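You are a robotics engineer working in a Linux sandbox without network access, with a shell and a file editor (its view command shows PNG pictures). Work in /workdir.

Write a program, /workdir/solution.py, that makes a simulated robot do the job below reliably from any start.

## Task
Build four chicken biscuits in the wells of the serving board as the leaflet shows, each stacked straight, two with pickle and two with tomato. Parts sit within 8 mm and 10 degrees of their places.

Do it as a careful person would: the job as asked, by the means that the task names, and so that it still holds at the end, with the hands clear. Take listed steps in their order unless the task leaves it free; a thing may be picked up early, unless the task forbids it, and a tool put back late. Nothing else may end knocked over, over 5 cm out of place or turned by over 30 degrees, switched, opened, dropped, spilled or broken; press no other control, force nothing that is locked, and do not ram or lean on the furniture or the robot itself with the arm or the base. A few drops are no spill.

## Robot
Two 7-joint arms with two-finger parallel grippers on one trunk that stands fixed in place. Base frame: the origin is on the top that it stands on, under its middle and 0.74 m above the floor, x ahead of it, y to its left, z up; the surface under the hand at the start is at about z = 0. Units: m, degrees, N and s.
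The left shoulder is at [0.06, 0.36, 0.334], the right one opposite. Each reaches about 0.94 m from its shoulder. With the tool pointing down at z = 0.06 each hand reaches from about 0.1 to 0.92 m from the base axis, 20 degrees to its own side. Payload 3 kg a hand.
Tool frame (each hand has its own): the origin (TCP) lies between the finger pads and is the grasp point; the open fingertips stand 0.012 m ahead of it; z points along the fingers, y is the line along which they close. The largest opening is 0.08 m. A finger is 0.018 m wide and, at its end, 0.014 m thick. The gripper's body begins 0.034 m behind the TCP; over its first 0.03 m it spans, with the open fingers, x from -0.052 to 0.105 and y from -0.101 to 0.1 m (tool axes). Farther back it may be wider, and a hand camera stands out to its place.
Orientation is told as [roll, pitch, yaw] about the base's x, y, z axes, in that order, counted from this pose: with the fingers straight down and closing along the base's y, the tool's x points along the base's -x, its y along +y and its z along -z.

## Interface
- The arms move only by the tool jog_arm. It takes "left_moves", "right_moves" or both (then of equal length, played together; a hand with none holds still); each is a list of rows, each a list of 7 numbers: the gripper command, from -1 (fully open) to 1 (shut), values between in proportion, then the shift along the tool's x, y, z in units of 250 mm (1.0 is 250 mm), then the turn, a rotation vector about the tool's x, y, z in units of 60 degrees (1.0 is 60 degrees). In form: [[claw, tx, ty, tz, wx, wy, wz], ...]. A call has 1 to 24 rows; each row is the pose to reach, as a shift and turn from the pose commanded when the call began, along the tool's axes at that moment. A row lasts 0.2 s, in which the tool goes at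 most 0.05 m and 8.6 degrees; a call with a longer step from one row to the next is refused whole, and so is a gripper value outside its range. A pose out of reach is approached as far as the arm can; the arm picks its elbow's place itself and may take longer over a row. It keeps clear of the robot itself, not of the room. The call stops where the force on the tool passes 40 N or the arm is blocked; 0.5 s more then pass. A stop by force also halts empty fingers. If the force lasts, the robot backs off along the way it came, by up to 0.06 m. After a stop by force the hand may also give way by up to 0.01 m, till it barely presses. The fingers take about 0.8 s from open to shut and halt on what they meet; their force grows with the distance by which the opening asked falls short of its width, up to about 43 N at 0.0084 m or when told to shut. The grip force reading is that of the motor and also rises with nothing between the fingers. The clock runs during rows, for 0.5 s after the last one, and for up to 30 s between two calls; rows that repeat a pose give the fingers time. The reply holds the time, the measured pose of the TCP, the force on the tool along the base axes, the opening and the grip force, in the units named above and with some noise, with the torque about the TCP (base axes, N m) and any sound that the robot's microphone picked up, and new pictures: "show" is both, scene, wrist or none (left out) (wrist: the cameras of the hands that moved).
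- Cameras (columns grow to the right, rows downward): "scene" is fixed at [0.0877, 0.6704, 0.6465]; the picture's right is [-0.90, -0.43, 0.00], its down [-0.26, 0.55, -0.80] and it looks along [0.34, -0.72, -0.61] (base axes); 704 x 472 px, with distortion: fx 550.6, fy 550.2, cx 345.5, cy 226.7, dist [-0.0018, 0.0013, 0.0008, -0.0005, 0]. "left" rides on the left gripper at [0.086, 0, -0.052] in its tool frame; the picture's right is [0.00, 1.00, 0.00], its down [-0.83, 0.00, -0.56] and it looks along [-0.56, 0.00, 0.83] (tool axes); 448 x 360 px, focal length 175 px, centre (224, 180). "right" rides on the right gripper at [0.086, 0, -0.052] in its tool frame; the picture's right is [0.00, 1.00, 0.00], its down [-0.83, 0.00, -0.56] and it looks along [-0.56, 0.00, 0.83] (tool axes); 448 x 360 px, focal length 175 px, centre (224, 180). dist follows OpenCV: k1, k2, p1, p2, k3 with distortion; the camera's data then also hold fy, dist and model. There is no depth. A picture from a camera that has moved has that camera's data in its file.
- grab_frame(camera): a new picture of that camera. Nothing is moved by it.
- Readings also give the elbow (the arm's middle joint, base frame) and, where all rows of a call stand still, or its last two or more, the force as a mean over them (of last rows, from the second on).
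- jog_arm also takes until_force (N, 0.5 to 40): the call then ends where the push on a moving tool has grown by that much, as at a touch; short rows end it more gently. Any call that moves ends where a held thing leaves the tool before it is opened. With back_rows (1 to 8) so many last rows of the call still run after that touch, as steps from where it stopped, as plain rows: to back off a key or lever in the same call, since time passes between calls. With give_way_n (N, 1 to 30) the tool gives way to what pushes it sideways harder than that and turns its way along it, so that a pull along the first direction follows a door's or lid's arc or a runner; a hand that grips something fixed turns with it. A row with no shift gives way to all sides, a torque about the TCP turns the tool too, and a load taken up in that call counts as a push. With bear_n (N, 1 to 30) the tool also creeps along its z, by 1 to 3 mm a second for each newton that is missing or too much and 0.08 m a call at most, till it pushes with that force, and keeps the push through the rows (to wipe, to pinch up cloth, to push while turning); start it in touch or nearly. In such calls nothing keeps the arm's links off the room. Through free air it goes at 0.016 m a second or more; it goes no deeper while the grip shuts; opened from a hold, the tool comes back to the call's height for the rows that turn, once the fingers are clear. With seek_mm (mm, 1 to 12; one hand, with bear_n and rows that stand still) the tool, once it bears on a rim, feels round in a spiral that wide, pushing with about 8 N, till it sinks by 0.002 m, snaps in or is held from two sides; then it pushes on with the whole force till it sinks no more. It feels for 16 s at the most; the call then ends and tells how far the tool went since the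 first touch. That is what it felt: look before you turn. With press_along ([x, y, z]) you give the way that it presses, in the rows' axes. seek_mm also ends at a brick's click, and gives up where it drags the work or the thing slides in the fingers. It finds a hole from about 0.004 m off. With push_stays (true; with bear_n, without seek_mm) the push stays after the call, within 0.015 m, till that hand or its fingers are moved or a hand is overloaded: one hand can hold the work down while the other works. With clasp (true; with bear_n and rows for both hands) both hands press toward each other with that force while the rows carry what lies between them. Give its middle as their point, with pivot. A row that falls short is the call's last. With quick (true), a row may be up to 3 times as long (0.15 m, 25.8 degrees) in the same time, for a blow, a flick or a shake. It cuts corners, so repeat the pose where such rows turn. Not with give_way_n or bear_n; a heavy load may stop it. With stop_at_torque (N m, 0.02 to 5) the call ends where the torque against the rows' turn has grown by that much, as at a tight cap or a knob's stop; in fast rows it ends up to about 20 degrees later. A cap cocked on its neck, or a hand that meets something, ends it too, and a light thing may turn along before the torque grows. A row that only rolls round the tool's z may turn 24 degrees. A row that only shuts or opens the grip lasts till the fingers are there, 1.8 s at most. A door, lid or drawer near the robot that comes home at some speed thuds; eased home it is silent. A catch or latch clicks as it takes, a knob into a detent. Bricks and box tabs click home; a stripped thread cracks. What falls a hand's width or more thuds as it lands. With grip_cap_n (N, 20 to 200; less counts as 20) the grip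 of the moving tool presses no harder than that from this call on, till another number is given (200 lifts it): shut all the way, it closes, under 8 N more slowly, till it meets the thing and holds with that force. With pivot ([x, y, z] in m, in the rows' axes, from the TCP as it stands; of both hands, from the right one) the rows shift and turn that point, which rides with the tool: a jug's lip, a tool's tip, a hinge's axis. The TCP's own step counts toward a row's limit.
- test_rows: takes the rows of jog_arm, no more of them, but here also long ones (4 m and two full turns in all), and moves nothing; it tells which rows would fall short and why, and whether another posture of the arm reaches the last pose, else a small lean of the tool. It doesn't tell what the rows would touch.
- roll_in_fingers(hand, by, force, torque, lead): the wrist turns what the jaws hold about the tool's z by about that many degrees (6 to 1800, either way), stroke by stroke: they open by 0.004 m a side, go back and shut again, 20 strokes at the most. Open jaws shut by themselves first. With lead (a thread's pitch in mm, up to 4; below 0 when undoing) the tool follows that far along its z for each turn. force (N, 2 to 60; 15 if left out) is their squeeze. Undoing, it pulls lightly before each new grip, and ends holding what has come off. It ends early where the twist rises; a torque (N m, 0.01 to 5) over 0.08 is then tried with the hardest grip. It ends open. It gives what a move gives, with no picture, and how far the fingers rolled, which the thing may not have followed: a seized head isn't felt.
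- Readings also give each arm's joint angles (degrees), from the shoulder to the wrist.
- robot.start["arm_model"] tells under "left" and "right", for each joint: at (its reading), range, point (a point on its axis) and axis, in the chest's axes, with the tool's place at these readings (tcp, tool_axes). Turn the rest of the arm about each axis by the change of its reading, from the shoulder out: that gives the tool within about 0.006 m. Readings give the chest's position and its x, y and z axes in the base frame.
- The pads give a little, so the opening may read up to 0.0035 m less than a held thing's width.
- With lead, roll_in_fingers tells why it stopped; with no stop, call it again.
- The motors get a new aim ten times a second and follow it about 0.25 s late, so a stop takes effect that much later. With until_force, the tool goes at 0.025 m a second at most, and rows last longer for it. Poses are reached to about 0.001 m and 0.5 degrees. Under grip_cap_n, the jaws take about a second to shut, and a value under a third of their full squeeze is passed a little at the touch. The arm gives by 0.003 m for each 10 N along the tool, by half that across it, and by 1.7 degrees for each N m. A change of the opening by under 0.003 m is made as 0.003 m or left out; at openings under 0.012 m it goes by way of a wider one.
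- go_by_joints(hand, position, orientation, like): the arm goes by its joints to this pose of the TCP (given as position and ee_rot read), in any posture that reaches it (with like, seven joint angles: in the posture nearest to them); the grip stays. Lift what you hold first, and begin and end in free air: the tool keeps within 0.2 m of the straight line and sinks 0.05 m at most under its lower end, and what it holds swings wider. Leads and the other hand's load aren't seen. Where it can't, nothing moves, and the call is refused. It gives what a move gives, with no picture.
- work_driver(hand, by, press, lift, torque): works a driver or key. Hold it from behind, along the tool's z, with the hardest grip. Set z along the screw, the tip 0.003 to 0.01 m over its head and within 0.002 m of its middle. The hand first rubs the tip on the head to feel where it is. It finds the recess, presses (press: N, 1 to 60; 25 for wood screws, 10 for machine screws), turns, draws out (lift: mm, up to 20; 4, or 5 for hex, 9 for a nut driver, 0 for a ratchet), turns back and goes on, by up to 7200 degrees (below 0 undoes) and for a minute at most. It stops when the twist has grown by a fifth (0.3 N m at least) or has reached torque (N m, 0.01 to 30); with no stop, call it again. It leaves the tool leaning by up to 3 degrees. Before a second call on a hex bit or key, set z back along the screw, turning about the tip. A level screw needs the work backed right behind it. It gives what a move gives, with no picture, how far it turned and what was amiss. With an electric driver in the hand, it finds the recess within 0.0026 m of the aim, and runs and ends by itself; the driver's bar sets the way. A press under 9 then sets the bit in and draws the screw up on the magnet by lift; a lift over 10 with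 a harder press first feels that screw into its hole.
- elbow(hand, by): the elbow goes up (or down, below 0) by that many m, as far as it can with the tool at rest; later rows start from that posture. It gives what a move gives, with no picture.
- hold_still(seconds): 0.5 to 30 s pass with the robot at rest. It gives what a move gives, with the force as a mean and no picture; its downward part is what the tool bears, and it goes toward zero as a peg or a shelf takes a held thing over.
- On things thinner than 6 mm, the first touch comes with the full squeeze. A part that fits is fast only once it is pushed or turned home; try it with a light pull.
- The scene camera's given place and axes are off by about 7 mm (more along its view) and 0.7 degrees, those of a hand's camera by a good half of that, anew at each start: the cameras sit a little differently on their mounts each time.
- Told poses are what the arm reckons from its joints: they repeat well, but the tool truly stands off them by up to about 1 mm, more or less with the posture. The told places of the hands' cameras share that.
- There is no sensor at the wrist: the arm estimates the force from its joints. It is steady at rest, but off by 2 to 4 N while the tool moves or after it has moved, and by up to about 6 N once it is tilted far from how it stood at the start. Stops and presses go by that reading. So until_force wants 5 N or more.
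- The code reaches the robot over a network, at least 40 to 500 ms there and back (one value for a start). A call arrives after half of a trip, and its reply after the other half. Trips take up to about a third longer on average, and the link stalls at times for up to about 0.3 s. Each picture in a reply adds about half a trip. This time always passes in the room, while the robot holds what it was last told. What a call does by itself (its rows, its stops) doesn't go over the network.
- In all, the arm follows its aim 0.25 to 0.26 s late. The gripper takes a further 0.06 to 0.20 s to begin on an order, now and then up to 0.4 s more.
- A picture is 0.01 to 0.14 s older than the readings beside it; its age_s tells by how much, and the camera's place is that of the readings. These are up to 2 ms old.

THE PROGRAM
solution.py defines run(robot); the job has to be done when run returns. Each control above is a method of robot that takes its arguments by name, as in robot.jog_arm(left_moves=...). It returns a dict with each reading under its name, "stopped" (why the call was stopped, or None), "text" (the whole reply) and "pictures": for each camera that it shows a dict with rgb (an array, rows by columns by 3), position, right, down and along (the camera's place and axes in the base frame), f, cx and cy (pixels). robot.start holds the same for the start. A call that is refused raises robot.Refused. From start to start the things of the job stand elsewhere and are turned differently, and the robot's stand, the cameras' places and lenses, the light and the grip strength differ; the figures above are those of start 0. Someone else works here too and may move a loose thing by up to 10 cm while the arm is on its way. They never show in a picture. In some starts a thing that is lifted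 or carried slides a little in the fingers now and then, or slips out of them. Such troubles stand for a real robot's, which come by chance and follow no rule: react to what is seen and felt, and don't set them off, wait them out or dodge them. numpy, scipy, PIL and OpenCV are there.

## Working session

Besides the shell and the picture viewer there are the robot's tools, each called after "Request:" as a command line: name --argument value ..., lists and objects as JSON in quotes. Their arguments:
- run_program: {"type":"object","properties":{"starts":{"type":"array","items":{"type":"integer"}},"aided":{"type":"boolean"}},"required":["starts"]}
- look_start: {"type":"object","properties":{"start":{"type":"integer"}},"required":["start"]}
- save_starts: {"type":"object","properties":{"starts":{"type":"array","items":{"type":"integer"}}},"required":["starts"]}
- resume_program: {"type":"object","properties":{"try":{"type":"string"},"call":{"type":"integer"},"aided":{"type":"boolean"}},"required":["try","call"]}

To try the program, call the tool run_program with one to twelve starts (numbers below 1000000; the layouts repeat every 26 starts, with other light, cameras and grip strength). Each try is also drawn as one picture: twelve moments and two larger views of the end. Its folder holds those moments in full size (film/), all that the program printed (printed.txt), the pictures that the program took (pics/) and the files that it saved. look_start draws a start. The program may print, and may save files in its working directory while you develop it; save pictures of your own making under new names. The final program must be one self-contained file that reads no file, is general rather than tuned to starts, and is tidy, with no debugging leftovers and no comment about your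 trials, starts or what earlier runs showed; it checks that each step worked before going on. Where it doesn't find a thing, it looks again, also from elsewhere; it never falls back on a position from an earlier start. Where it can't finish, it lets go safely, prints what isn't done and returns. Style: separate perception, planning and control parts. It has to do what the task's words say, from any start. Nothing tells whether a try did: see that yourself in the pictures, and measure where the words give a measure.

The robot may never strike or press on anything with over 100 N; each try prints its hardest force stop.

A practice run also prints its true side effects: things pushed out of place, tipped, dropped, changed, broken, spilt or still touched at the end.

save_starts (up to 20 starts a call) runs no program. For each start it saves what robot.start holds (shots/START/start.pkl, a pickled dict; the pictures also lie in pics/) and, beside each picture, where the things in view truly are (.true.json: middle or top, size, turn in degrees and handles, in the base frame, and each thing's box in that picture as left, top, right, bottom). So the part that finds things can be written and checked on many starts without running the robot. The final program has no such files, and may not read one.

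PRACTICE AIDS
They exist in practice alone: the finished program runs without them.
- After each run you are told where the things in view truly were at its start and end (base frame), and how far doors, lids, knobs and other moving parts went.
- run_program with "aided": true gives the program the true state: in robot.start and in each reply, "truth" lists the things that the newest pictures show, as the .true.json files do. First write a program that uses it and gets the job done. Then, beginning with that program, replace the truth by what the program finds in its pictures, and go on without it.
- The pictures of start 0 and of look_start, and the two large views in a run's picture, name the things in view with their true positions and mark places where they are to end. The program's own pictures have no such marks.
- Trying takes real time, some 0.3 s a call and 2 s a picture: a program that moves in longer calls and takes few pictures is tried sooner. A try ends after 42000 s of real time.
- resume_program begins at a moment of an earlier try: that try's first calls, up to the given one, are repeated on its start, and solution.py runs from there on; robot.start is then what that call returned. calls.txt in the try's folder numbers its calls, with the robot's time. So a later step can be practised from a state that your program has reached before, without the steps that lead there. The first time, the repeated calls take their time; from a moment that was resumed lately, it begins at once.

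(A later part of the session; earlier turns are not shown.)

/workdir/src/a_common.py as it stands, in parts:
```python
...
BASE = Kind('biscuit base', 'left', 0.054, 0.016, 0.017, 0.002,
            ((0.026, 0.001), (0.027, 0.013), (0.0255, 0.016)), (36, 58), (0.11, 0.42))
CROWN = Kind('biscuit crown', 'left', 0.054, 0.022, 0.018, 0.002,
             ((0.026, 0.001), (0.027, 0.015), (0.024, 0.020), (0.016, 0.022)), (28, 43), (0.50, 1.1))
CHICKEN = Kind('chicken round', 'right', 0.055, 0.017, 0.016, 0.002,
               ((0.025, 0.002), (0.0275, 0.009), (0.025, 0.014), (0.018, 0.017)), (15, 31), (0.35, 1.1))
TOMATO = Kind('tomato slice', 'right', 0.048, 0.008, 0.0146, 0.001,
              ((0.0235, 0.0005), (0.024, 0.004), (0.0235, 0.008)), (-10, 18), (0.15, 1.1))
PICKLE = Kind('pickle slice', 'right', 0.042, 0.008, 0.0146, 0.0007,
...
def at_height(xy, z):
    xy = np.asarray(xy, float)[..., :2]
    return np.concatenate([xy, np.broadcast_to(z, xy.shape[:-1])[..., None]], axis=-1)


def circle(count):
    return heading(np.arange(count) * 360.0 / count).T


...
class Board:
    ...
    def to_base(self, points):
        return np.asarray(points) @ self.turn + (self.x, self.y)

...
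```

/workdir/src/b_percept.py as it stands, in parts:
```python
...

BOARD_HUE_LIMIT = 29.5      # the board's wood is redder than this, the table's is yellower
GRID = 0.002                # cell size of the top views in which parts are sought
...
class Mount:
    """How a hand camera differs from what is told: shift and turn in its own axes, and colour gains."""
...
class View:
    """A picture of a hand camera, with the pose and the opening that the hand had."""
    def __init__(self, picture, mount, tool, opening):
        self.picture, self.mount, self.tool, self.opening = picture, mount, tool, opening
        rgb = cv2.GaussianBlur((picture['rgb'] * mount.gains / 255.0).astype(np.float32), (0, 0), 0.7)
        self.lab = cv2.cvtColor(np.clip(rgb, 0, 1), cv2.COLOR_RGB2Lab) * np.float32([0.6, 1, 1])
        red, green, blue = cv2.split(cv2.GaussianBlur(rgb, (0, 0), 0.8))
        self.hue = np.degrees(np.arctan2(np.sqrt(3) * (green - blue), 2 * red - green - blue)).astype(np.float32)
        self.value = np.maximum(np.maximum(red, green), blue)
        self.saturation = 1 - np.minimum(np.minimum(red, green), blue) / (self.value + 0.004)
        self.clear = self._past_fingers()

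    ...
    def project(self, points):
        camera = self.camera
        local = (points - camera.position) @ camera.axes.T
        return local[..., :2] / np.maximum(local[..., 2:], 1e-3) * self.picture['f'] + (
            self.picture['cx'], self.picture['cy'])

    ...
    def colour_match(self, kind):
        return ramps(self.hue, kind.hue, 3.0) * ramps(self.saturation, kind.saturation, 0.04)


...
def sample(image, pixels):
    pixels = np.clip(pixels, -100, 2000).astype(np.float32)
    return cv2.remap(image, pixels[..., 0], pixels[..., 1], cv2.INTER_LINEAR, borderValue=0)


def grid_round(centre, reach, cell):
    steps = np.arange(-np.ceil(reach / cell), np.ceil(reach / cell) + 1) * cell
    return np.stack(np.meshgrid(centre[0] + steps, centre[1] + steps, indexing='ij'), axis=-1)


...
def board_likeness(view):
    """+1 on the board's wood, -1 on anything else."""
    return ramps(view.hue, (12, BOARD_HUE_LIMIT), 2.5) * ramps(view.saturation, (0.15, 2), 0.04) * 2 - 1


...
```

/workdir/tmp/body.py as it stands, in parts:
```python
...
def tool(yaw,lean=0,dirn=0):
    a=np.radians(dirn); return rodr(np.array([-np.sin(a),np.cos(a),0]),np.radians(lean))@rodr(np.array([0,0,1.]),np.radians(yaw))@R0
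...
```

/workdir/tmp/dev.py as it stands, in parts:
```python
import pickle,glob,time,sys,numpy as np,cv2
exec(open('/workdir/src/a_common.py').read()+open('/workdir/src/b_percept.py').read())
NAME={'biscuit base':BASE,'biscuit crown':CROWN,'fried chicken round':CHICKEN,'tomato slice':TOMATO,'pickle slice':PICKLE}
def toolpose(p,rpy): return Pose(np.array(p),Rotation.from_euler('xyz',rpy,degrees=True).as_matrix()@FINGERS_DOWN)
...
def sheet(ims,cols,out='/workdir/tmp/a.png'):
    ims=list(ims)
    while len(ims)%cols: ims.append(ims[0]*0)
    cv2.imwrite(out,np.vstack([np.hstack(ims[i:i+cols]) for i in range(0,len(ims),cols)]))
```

View /workdir/tmp/a.png

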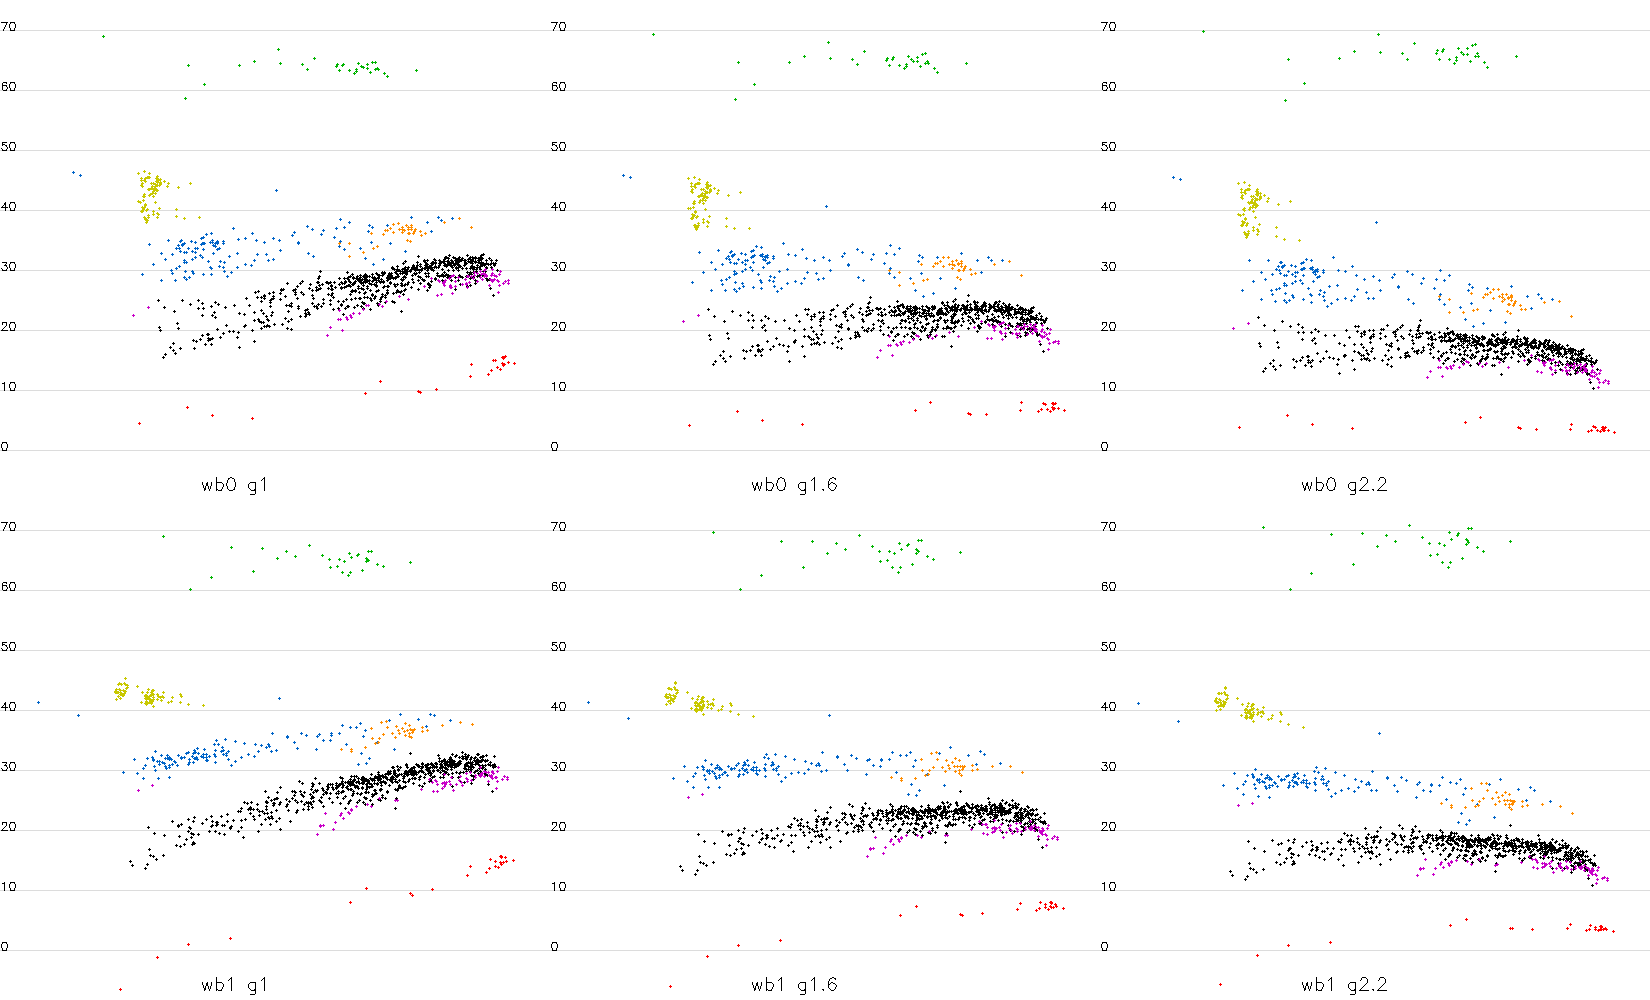

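```bash
cd /workdir; python - <<'EOF'
import re
p='src/b_percept.py'; s=open(p).read()
s=s.replace("""        red, green, blue = cv2.split(cv2.GaussianBlur(rgb, (0, 0), 0.8))
        self.hue = np.degrees(np.arctan2(np.sqrt(3) * (green - blue), 2 * red - green - blue)).astype(np.float32)
        self.value = np.maximum(np.maximum(red, green), blue)
        self.saturation = 1 - np.minimum(np.minimum(red, green), blue) / (self.value + 0.004)
""","""        smooth = cv2.GaussianBlur(rgb, (0, 0), 0.8)
        self.value = smooth.max(axis=2)
        self.saturation = 1 - smooth.min(axis=2) / (self.value + 0.004)
        red, green, blue = cv2.split(smooth ** 2)       # in linear light, glare leaves the hue alone
        self.hue = np.degrees(np.arctan2(np.sqrt(3) * (green - blue), 2 * red - green - blue)).astype(np.float32)
""").replace("BOARD_HUE_LIMIT = 29.5","BOARD_HUE_LIMIT = 24.0").replace("(12, BOARD_HUE_LIMIT)","(7, BOARD_HUE_LIMIT)").replace("kind.hue, 3.0","kind.hue, 2.5")
open(p,'w').write(s)
p='src/a_common.py'; s=open(p).read()
s=s.replace("(36, 58)","(33, 55)").replace("(28, 43)","(21, 34)").replace("(15, 31)","(9, 22)").replace("(-10, 18)","(-20, 10)").replace("0.0175","0.02")
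open(p,'w').write(s)
EOF
python tmp/t1.py | grep -v tracks
cat > tmp/t4.py <<'EOF'
exec(open('/workdir/tmp/dev.py').read())
rec=pickle.load(open(f'runs/018_start12/rec.pkl','rb'))
ims=[]
M={'left':Mount(np.array([-2.5,-0.8,3.9])/1000,np.radians([0.15,-0.38,0.28])),'right':Mount(np.array([-4.6,-1.6,-3.1])/1000,np.radians([-0.11,0.27,-0.26]))}
for h,c,yaw in (('left',(0.2845,0.3315),-7),('right',(0.2625,-0.181),0.5)):
    for tag in 'ABC':
        r=[r for r in rec if r['hand']==h and r['tag']==tag][0]; v=View(r['pic'],M[h],toolpose(r['p'],r['rpy']),0.08)
        b=Board(*c,yaw); g=grid_round((0,0),0.175,0.0007); n=len(g)//2
        top=sample(v.picture['rgb'],v.project(at_height(b.to_base(g),0.013)))[...,::-1].copy()
        for x in (-0.15,-0.14,0.14,0.15): 
            for y in np.arange(-0.1,0.11,0.02): cv2.circle(top,(int(round(y/0.0007+n)),int(round(x/0.0007+n))),1,(0,0,255),-1)
        for y in (-0.1,-0.09,0.09,0.1): 
            for x in np.arange(-0.14,0.15,0.02): cv2.circle(top,(int(round(y/0.0007+n)),int(round(x/0.0007+n))),1,(0,0,255),-1)
        ims.append(top)
sheet(ims,3)
for i in (0,3,6,12):
    import json
    for f in glob.glob(f'shots/{i}/pics/*true.json'):
        print(i,[(t['name'],t['centre'],t['size']) for t in json.load(open(f))['things'] if t['name'] not in NAME and 'board' not in t['name']][:4])
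sys.path.insert(0,'tmp'); import kin
st=pickle.load(open('shots/0/start.pkl','rb')); A=kin.Arm(st,'left'); print(A.lim.tolist())
for z in (0.02,0.04,0.06,0.08,0.10,0.13,0.16,0.2,0.25):
    q=np.array([25,-8,0,150,0,23,0.]); out=[]
    for r in np.arange(0.42,0.2,-0.005):
        q2=A.ik(np.array([0.06+r*np.cos(np.radians(-25)),0.36+r*np.sin(np.radians(-25)),z]),kin.tool(-25),q,fix=[2])
        if q2 is None: break
        q=q2; rr=r
    print(z,round(rr,3),q.round())
EOF
python tmp/t4.py
```

```text
    A q 0.81 -0.2 -2.1 0.4 |    B q 0.00 -7.3 9.9 88.0 |    C q 0.00 -187.3 219.9 36.0 |    D q 0.99 -0.9 -1.2 0.2 |    E q 0.87 -0.8 -0.6 0.3 |    F q 0.82 -1.3 -0.4 0.6 |    G q 0.94 -0.9 -0.8 0.3 |
    A q 0.95 -1.8 -0.1 0.1 |    B q 0.97 -1.4 -0.4 0.3 |    C q 0.98 -1.6 0.2 0.7 |    D q 0.99 -1.6 -0.7 0.4 |    E q 0.86 -1.8 -1.3 0.7 |    F q 0.98 -1.6 -0.7 0.4 |    G q 0.92 -0.7 -0.3 0.5 |
    A q 0.83 -0.1 -2.8 0.2 |    B q 0.00 -65.0 27.4 71.0 |    C q 0.00 15.0 7.4 179.0 |    D q 1.00 0.5 -0.2 0.1 |    E q 0.78 3.4 -0.6 -0.2 |    F q 0.71 1.1 0.4 -0.2 |    G q 1.00 0.7 -0.6 -0.0 |
    A q 0.86 0.6 -1.0 -0.1 |    B q 0.00 0.0 -7.6 3.0 |    C q 0.00 5.0 -2.6 179.0 |    D q 0.99 1.2 -1.6 -0.4 |    E q 0.90 2.7 -0.9 -0.5 |    F q 0.93 0.9 -1.0 -0.0 |    G q 1.00 1.1 -1.3 -0.3 |
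    A q 0.97 0.0 0.9 0.5 |    B q 0.98 0.5 -0.9 0.5 |    C q 0.00 -0.1 1.1 3.0 |    D q 0.97 -0.0 -0.3 0.2 |    E q 0.93 -1.3 -0.2 -0.0 |    F q 0.95 -0.8 0.2 0.5 |    G q 0.96 0.2 0.5 0.3 |
    A q 0.00 -0.1 -13.9 3.0 |    B q 0.00 3.4 -37.9 -93.7 |    C q 0.00 -35.1 -103.9 -41.0 |    D q 1.00 0.3 -0.7 0.1 |    E q 0.93 -0.4 -0.0 -0.1 |    F q 0.87 -0.1 -0.9 -0.2 |    G q 0.96 0.3 -0.2 0.1 |
0 []
0 []
0 []
3 []
3 []
3 []
6 [('corn cob', [0.417, -0.414, 0.038], [0.045, 0.045, 0.068])]
6 [('corn cob', [0.417, -0.414, 0.038], [0.045, 0.045, 0.068])]
6 [('corn cob', [0.417, -0.414, 0.038], [0.045, 0.045, 0.068])]
12 []
12 []
12 []
[[-164.0, 164.0], [-99.0, 99.0], [-164.0, 164.0], [6.0, 174.0], [-164.0, 164.0], [-33.0, 179.0], [-209.0, 119.0]]
0.02 0.28 [ 25.  15.   0. 173.   0.  -8.  -0.]
0.04 0.29 [ 25.   9.   0. 173.  -0.  -2.   0.]
0.06 0.3 [ 25.   4.   0. 172.  -0.   4.   0.]
0.08 0.305 [ 25.  -2.   0. 172.  -0.   9.  -0.]
0.1 0.305 [ 25.  -7.   0. 173.  -0.  14.  -0.]
0.13 0.31 [ 25. -15.   0. 172.  -0.  22.  -0.]
0.16 0.305 [ 25. -23.   0. 173.  -0.  30.  -0.]
0.2 0.295 [ 25. -34.   0. 173.  -0.  41.  -0.]
0.25 0.27 [ 25. -48.   0. 173.  -0.  56.  -0.]
```

View /workdir/tmp/a.png

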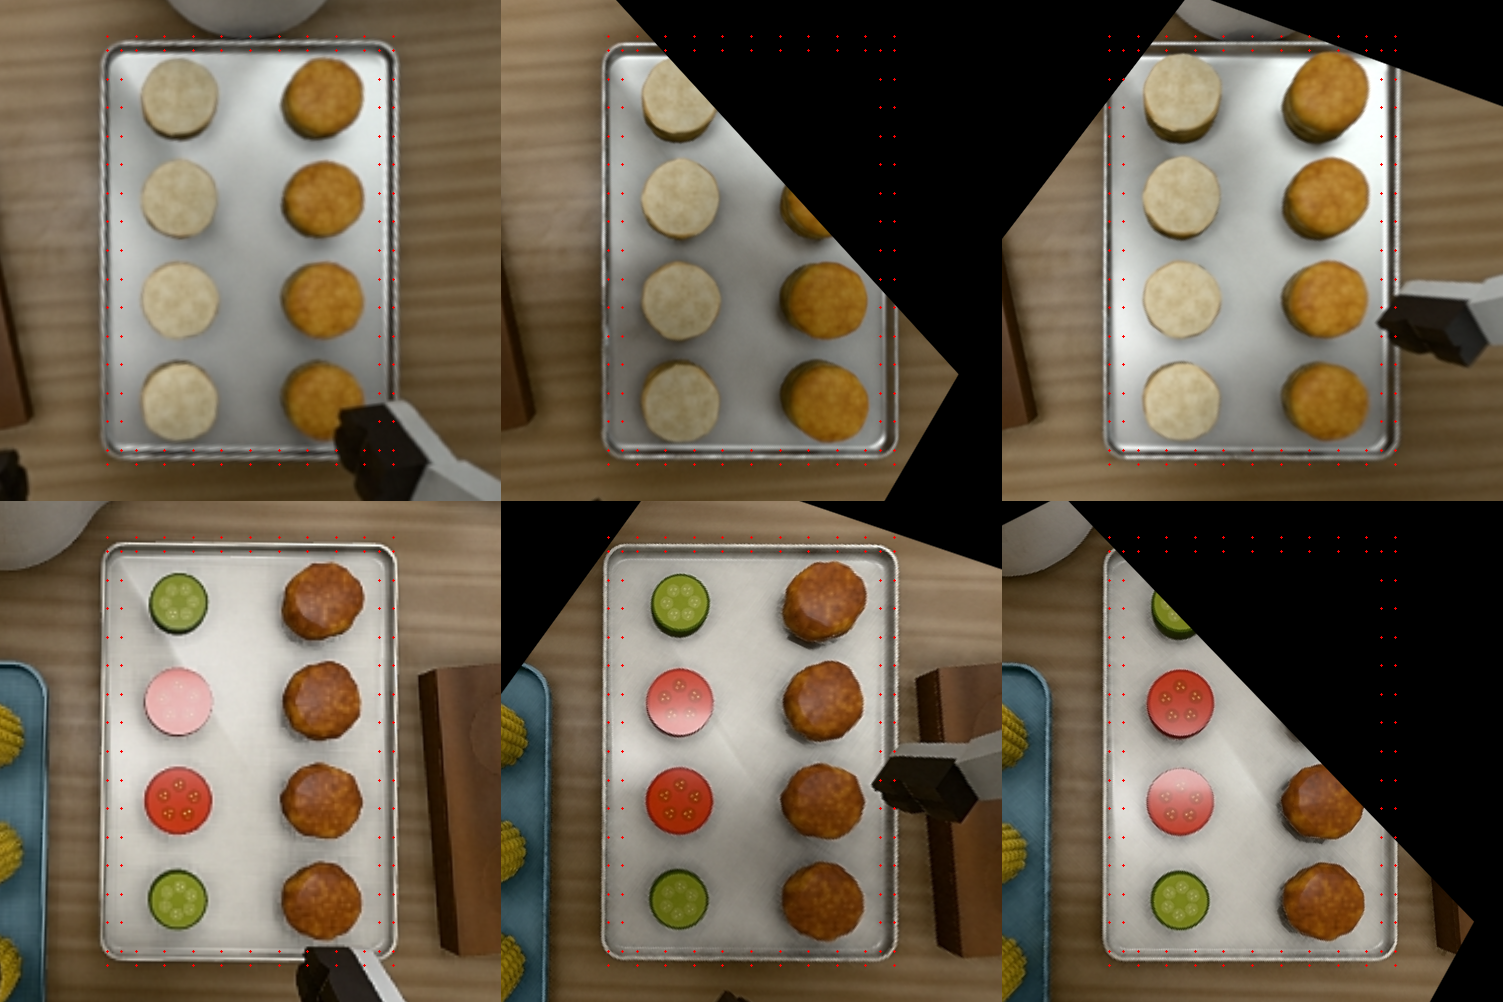

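```bash
cd /workdir; cat > tmp/t5.py <<'EOF'
import sys,pickle,numpy as np
sys.path.insert(0,'tmp'); import kin
st=pickle.load(open('shots/0/start.pkl','rb')); A=kin.Arm(st,'left')
at=lambda r,d,z: np.array([0.06+r*np.cos(np.radians(d)),0.36+r*np.sin(np.radians(d)),z])
for zn,zf in ((0.13,0.10),(0.15,0.11)):
  qf=A.ik(at(0.28,-20,zf),kin.tool(160),[58,14,-45,147,-155,-24,-29],fix=[2]); print('F',qf.round())
  for q3 in (-20,0,25):
    qn=A.ik(at(0.35,-25,zn),kin.tool(-25),[25-q3,-8,q3,165,0,23,0],fix=[2]); print('N',qn.round())
    for t in np.linspace(0,1,9)[1:-1]:
        p,R,_,_=A.fk(qn+(qf-qn)*t)
        body=np.array([[x,y,-0.034] for x in (-0.04,0.04) for y in (-0.1,0.1)]+[[0.105,0,-0.04]])@R.T+p
        part=np.array([[0.027*np.cos(a),0.027*np.sin(a),0.018] for a in np.arange(8)*np.pi/4])@R.T+p
        print('   ',p.round(3),'tilt %.0f'%np.degrees(np.arccos(-R[2,2])),'body z %.3f part z %.3f maxx %.3f'%(body[:,2].min(),part[:,2].min(),body[:,0].max()))
for z in (0.02,0.06,0.10):
    q=A.ik(at(0.24,-20,z),kin.tool(160),[58,14,-45,147,-155,-24,-29],fix=[2])
    for r in np.arange(0.24,0.45,0.005):
        q2=A.ik(at(r,-20,z),kin.tool(160),q,fix=[2])
        if q2 is None: break
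        q=q2; rr=r
    print(z,round(rr,3),q.round())
EOF
python tmp/t5.py; grep -v "^$" runs/017_start12/out.txt | head -30
```

```text
F [  58.   14.  -45.  147. -155.  -24.  -29.]
N [ 43.  -9. -20. 165.  -8.  23.   5.]
    [0.405 0.202 0.134] tilt 9 body z 0.152 part z 0.112 maxx 0.498
    [0.421 0.185 0.136] tilt 15 body z 0.141 part z 0.112 maxx 0.516
    [0.424 0.168 0.135] tilt 20 body z 0.132 part z 0.109 maxx 0.508
    [0.414 0.156 0.129] tilt 21 body z 0.123 part z 0.103 maxx 0.502
    [0.393 0.157 0.119] tilt 20 body z 0.114 part z 0.094 maxx 0.475
    [0.366 0.175 0.108] tilt 16 body z 0.111 part z 0.084 maxx 0.452
    [0.341 0.211 0.1  ] tilt 9 body z 0.117 part z 0.078 maxx 0.441
N [ 25.  -8.   0. 165.  -0.  23.  -0.]
    [0.405 0.199 0.134] tilt 8 body z 0.153 part z 0.113 maxx 0.498
    [0.421 0.181 0.136] tilt 14 body z 0.142 part z 0.112 maxx 0.517
    [0.424 0.162 0.135] tilt 19 body z 0.133 part z 0.109 maxx 0.508
    [0.413 0.149 0.129] tilt 21 body z 0.124 part z 0.102 maxx 0.503
    [0.392 0.149 0.119] tilt 20 body z 0.114 part z 0.093 maxx 0.475
    [0.365 0.168 0.107] tilt 16 body z 0.109 part z 0.083 maxx 0.451
    [0.339 0.207 0.099] tilt 10 body z 0.115 part z 0.077 maxx 0.440
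N [  2.  -9.  25. 165.  10.  23.  -7.]
    [0.406 0.196 0.137] tilt 8 body z 0.157 part z 0.116 maxx 0.500
    [0.424 0.175 0.141] tilt 14 body z 0.148 part z 0.118 maxx 0.520
    [0.427 0.153 0.14 ] tilt 19 body z 0.138 part z 0.115 maxx 0.512
    [0.416 0.139 0.134] tilt 21 body z 0.129 part z 0.107 maxx 0.506
    [0.393 0.138 0.122] tilt 21 body z 0.116 part z 0.096 maxx 0.477
    [0.365 0.158 0.108] tilt 17 body z 0.109 part z 0.084 maxx 0.452
    [0.339 0.201 0.099] tilt 10 body z 0.114 part z 0.076 maxx 0.439
F [  59.   12.  -45.  147. -159.  -26.  -24.]
N [ 43. -13. -20. 165. -10.  28.   7.]
    [0.408 0.203 0.154] tilt 10 body z 0.170 part z 0.132 maxx 0.500
    [0.427 0.185 0.157] tilt 17 body z 0.157 part z 0.132 maxx 0.520
    [0.431 0.165 0.155] tilt 22 body z 0.147 part z 0.128 maxx 0.512
    [0.42  0.152 0.148] tilt 24 body z 0.136 part z 0.120 maxx 0.505
    [0.397 0.151 0.135] tilt 23 body z 0.125 part z 0.109 maxx 0.477
    [0.368 0.169 0.121] tilt 18 body z 0.120 part z 0.096 maxx 0.453
    [0.341 0.208 0.111] tilt 11 body z 0.126 part z 0.088 maxx 0.440
N [ 25. -12.   0. 165.  -0.  27.  -0.]
    [0.408 0.201 0.155] tilt 9 body z 0.171 part z 0.133 maxx 0.501
    [0.427 0.181 0.157] tilt 16 body z 0.160 part z 0.133 maxx 0.521
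    [0.432 0.159 0.156] tilt 22 body z 0.149 part z 0.129 maxx 0.513
    [0.42  0.144 0.148] tilt 24 body z 0.138 part z 0.121 maxx 0.506
    [0.396 0.142 0.135] tilt 23 body z 0.125 part z 0.109 maxx 0.477
    [0.367 0.161 0.121] tilt 18 body z 0.119 part z 0.096 maxx 0.452
    [0.34  0.203 0.11 ] tilt 11 body z 0.124 part z 0.087 maxx 0.439
N [  3. -13.  25. 165.  12.  28.  -8.]
    [0.409 0.198 0.159] tilt 9 body z 0.176 part z 0.137 maxx 0.502
    [0.431 0.176 0.164] tilt 16 body z 0.167 part z 0.140 maxx 0.525
    [0.436 0.152 0.164] tilt 22 body z 0.157 part z 0.137 maxx 0.518
    [0.425 0.133 0.156] tilt 24 body z 0.145 part z 0.128 maxx 0.511
    [0.4   0.131 0.141] tilt 24 body z 0.130 part z 0.114 maxx 0.481
    [0.368 0.15  0.124] tilt 19 body z 0.120 part z 0.098 maxx 0.454
    [0.339 0.196 0.11 ] tilt 11 body z 0.123 part z 0.087 maxx 0.439
0.02 0.375 [  54.   41.  -45.  132. -118.  -32.  -61.]
0.06 0.37 [  55.   34.  -45.  132. -132.  -32.  -49.]
0.1 0.35 [  57.   25.  -45.  135. -146.  -32.  -36.]
left GN err 0.5 [ 18  -8   8 165   2  23  -1] t 4.2 None []
left GF-155 err 0.7 [  58   14  -46  148 -154  -24  -30] t 8.6 None []
left low err 0.8 [  46   20  -35  148 -144  -19  -43] t 9.6 None []
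left in 0.2 0 err 1.3 [  20   11  -34  164 -140   -9  -53] t 12.9 None []
left out err 1.2 [  46   20  -36  148 -143  -19  -43] t 14.5 None []
left in 0.16 15 err 1.4 [  -8    6  -27  171 -139   -4  -60] t 16.7 None []
left out err 0.4 [  51   21  -42  150 -137  -20  -50] t 19.2 None []
left in 0.145 15 err 1.1 [  26   27  -52  161 -137  -26  -54] t 20.8 None []
left out err 0.4 [  51   21  -41  149 -137  -20  -50] t 22.5 None []
left in 0.16 -30 err 1.2 [  38    7  -28  171 -139   -5  -60] t 24.6 None []
left out err 1.2 [  53   22  -44  150 -134  -21  -53] t 26.2 None []
left up err 0.6 [  68   17  -57  149 -146  -26  -40] t 27.0 None []
left GN err 0.5 [ 27  -8  -2 165  -2  23   1] t 31.1 None []
left GF155 err 0.9 [-18  14  45 148 156 -24  29] t 35.6 None []
left low err 0.6 [ -6  20  34 148 145 -19  41] t 36.5 None []
left in 0.2 0 err 2.2 [-15  12  27 162 147 -10  44] t 40.5 None []
left out err 1.3 [ -6  20  35 148 144 -19  42] t 42.6 None []
left in 0.16 15 err 2.1 [-22   7  23 169 148  -6  47] t 44.9 None []
left out err 2.0 [ -6  20  35 148 142 -20  44] t 46.6 None []
left in 0.145 15 err 1.3 [-43  23  36 158 152 -24  36] t 48.4 None []
left out err 1.7 [-10  20  40 149 139 -19  47] t 50.9 None []
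left in 0.16 -30 err 2.4 [ 24   6  26 172 137  -4  63] t 52.5 None []
left out err 1.0 [-10  20  40 150 137 -20  50] t 54.8 None []
left up err 0.7 [-25  16  54 148 148 -25  37] t 55.7 None []
left GN err 0.4 [ 23  -8   2 165   1  23  -1] t 59.9 None []
left park err 1.6 [  0 -43 -12 164 -10  58  -4] t 64.3 None []
right GN err 0.4 [ 17  -8   8 165   3  23  -2] t 66.3 None []
right GF-155 err 0.4 [  59   14  -46  148 -154  -24  -30] t 70.7 None []
right low err 0.9 [  46   20  -36  148 -143  -19  -43] t 71.7 None []
right up err 0.4 [  60   15  -47  148 -154  -24  -30] t 74.7 None []
```

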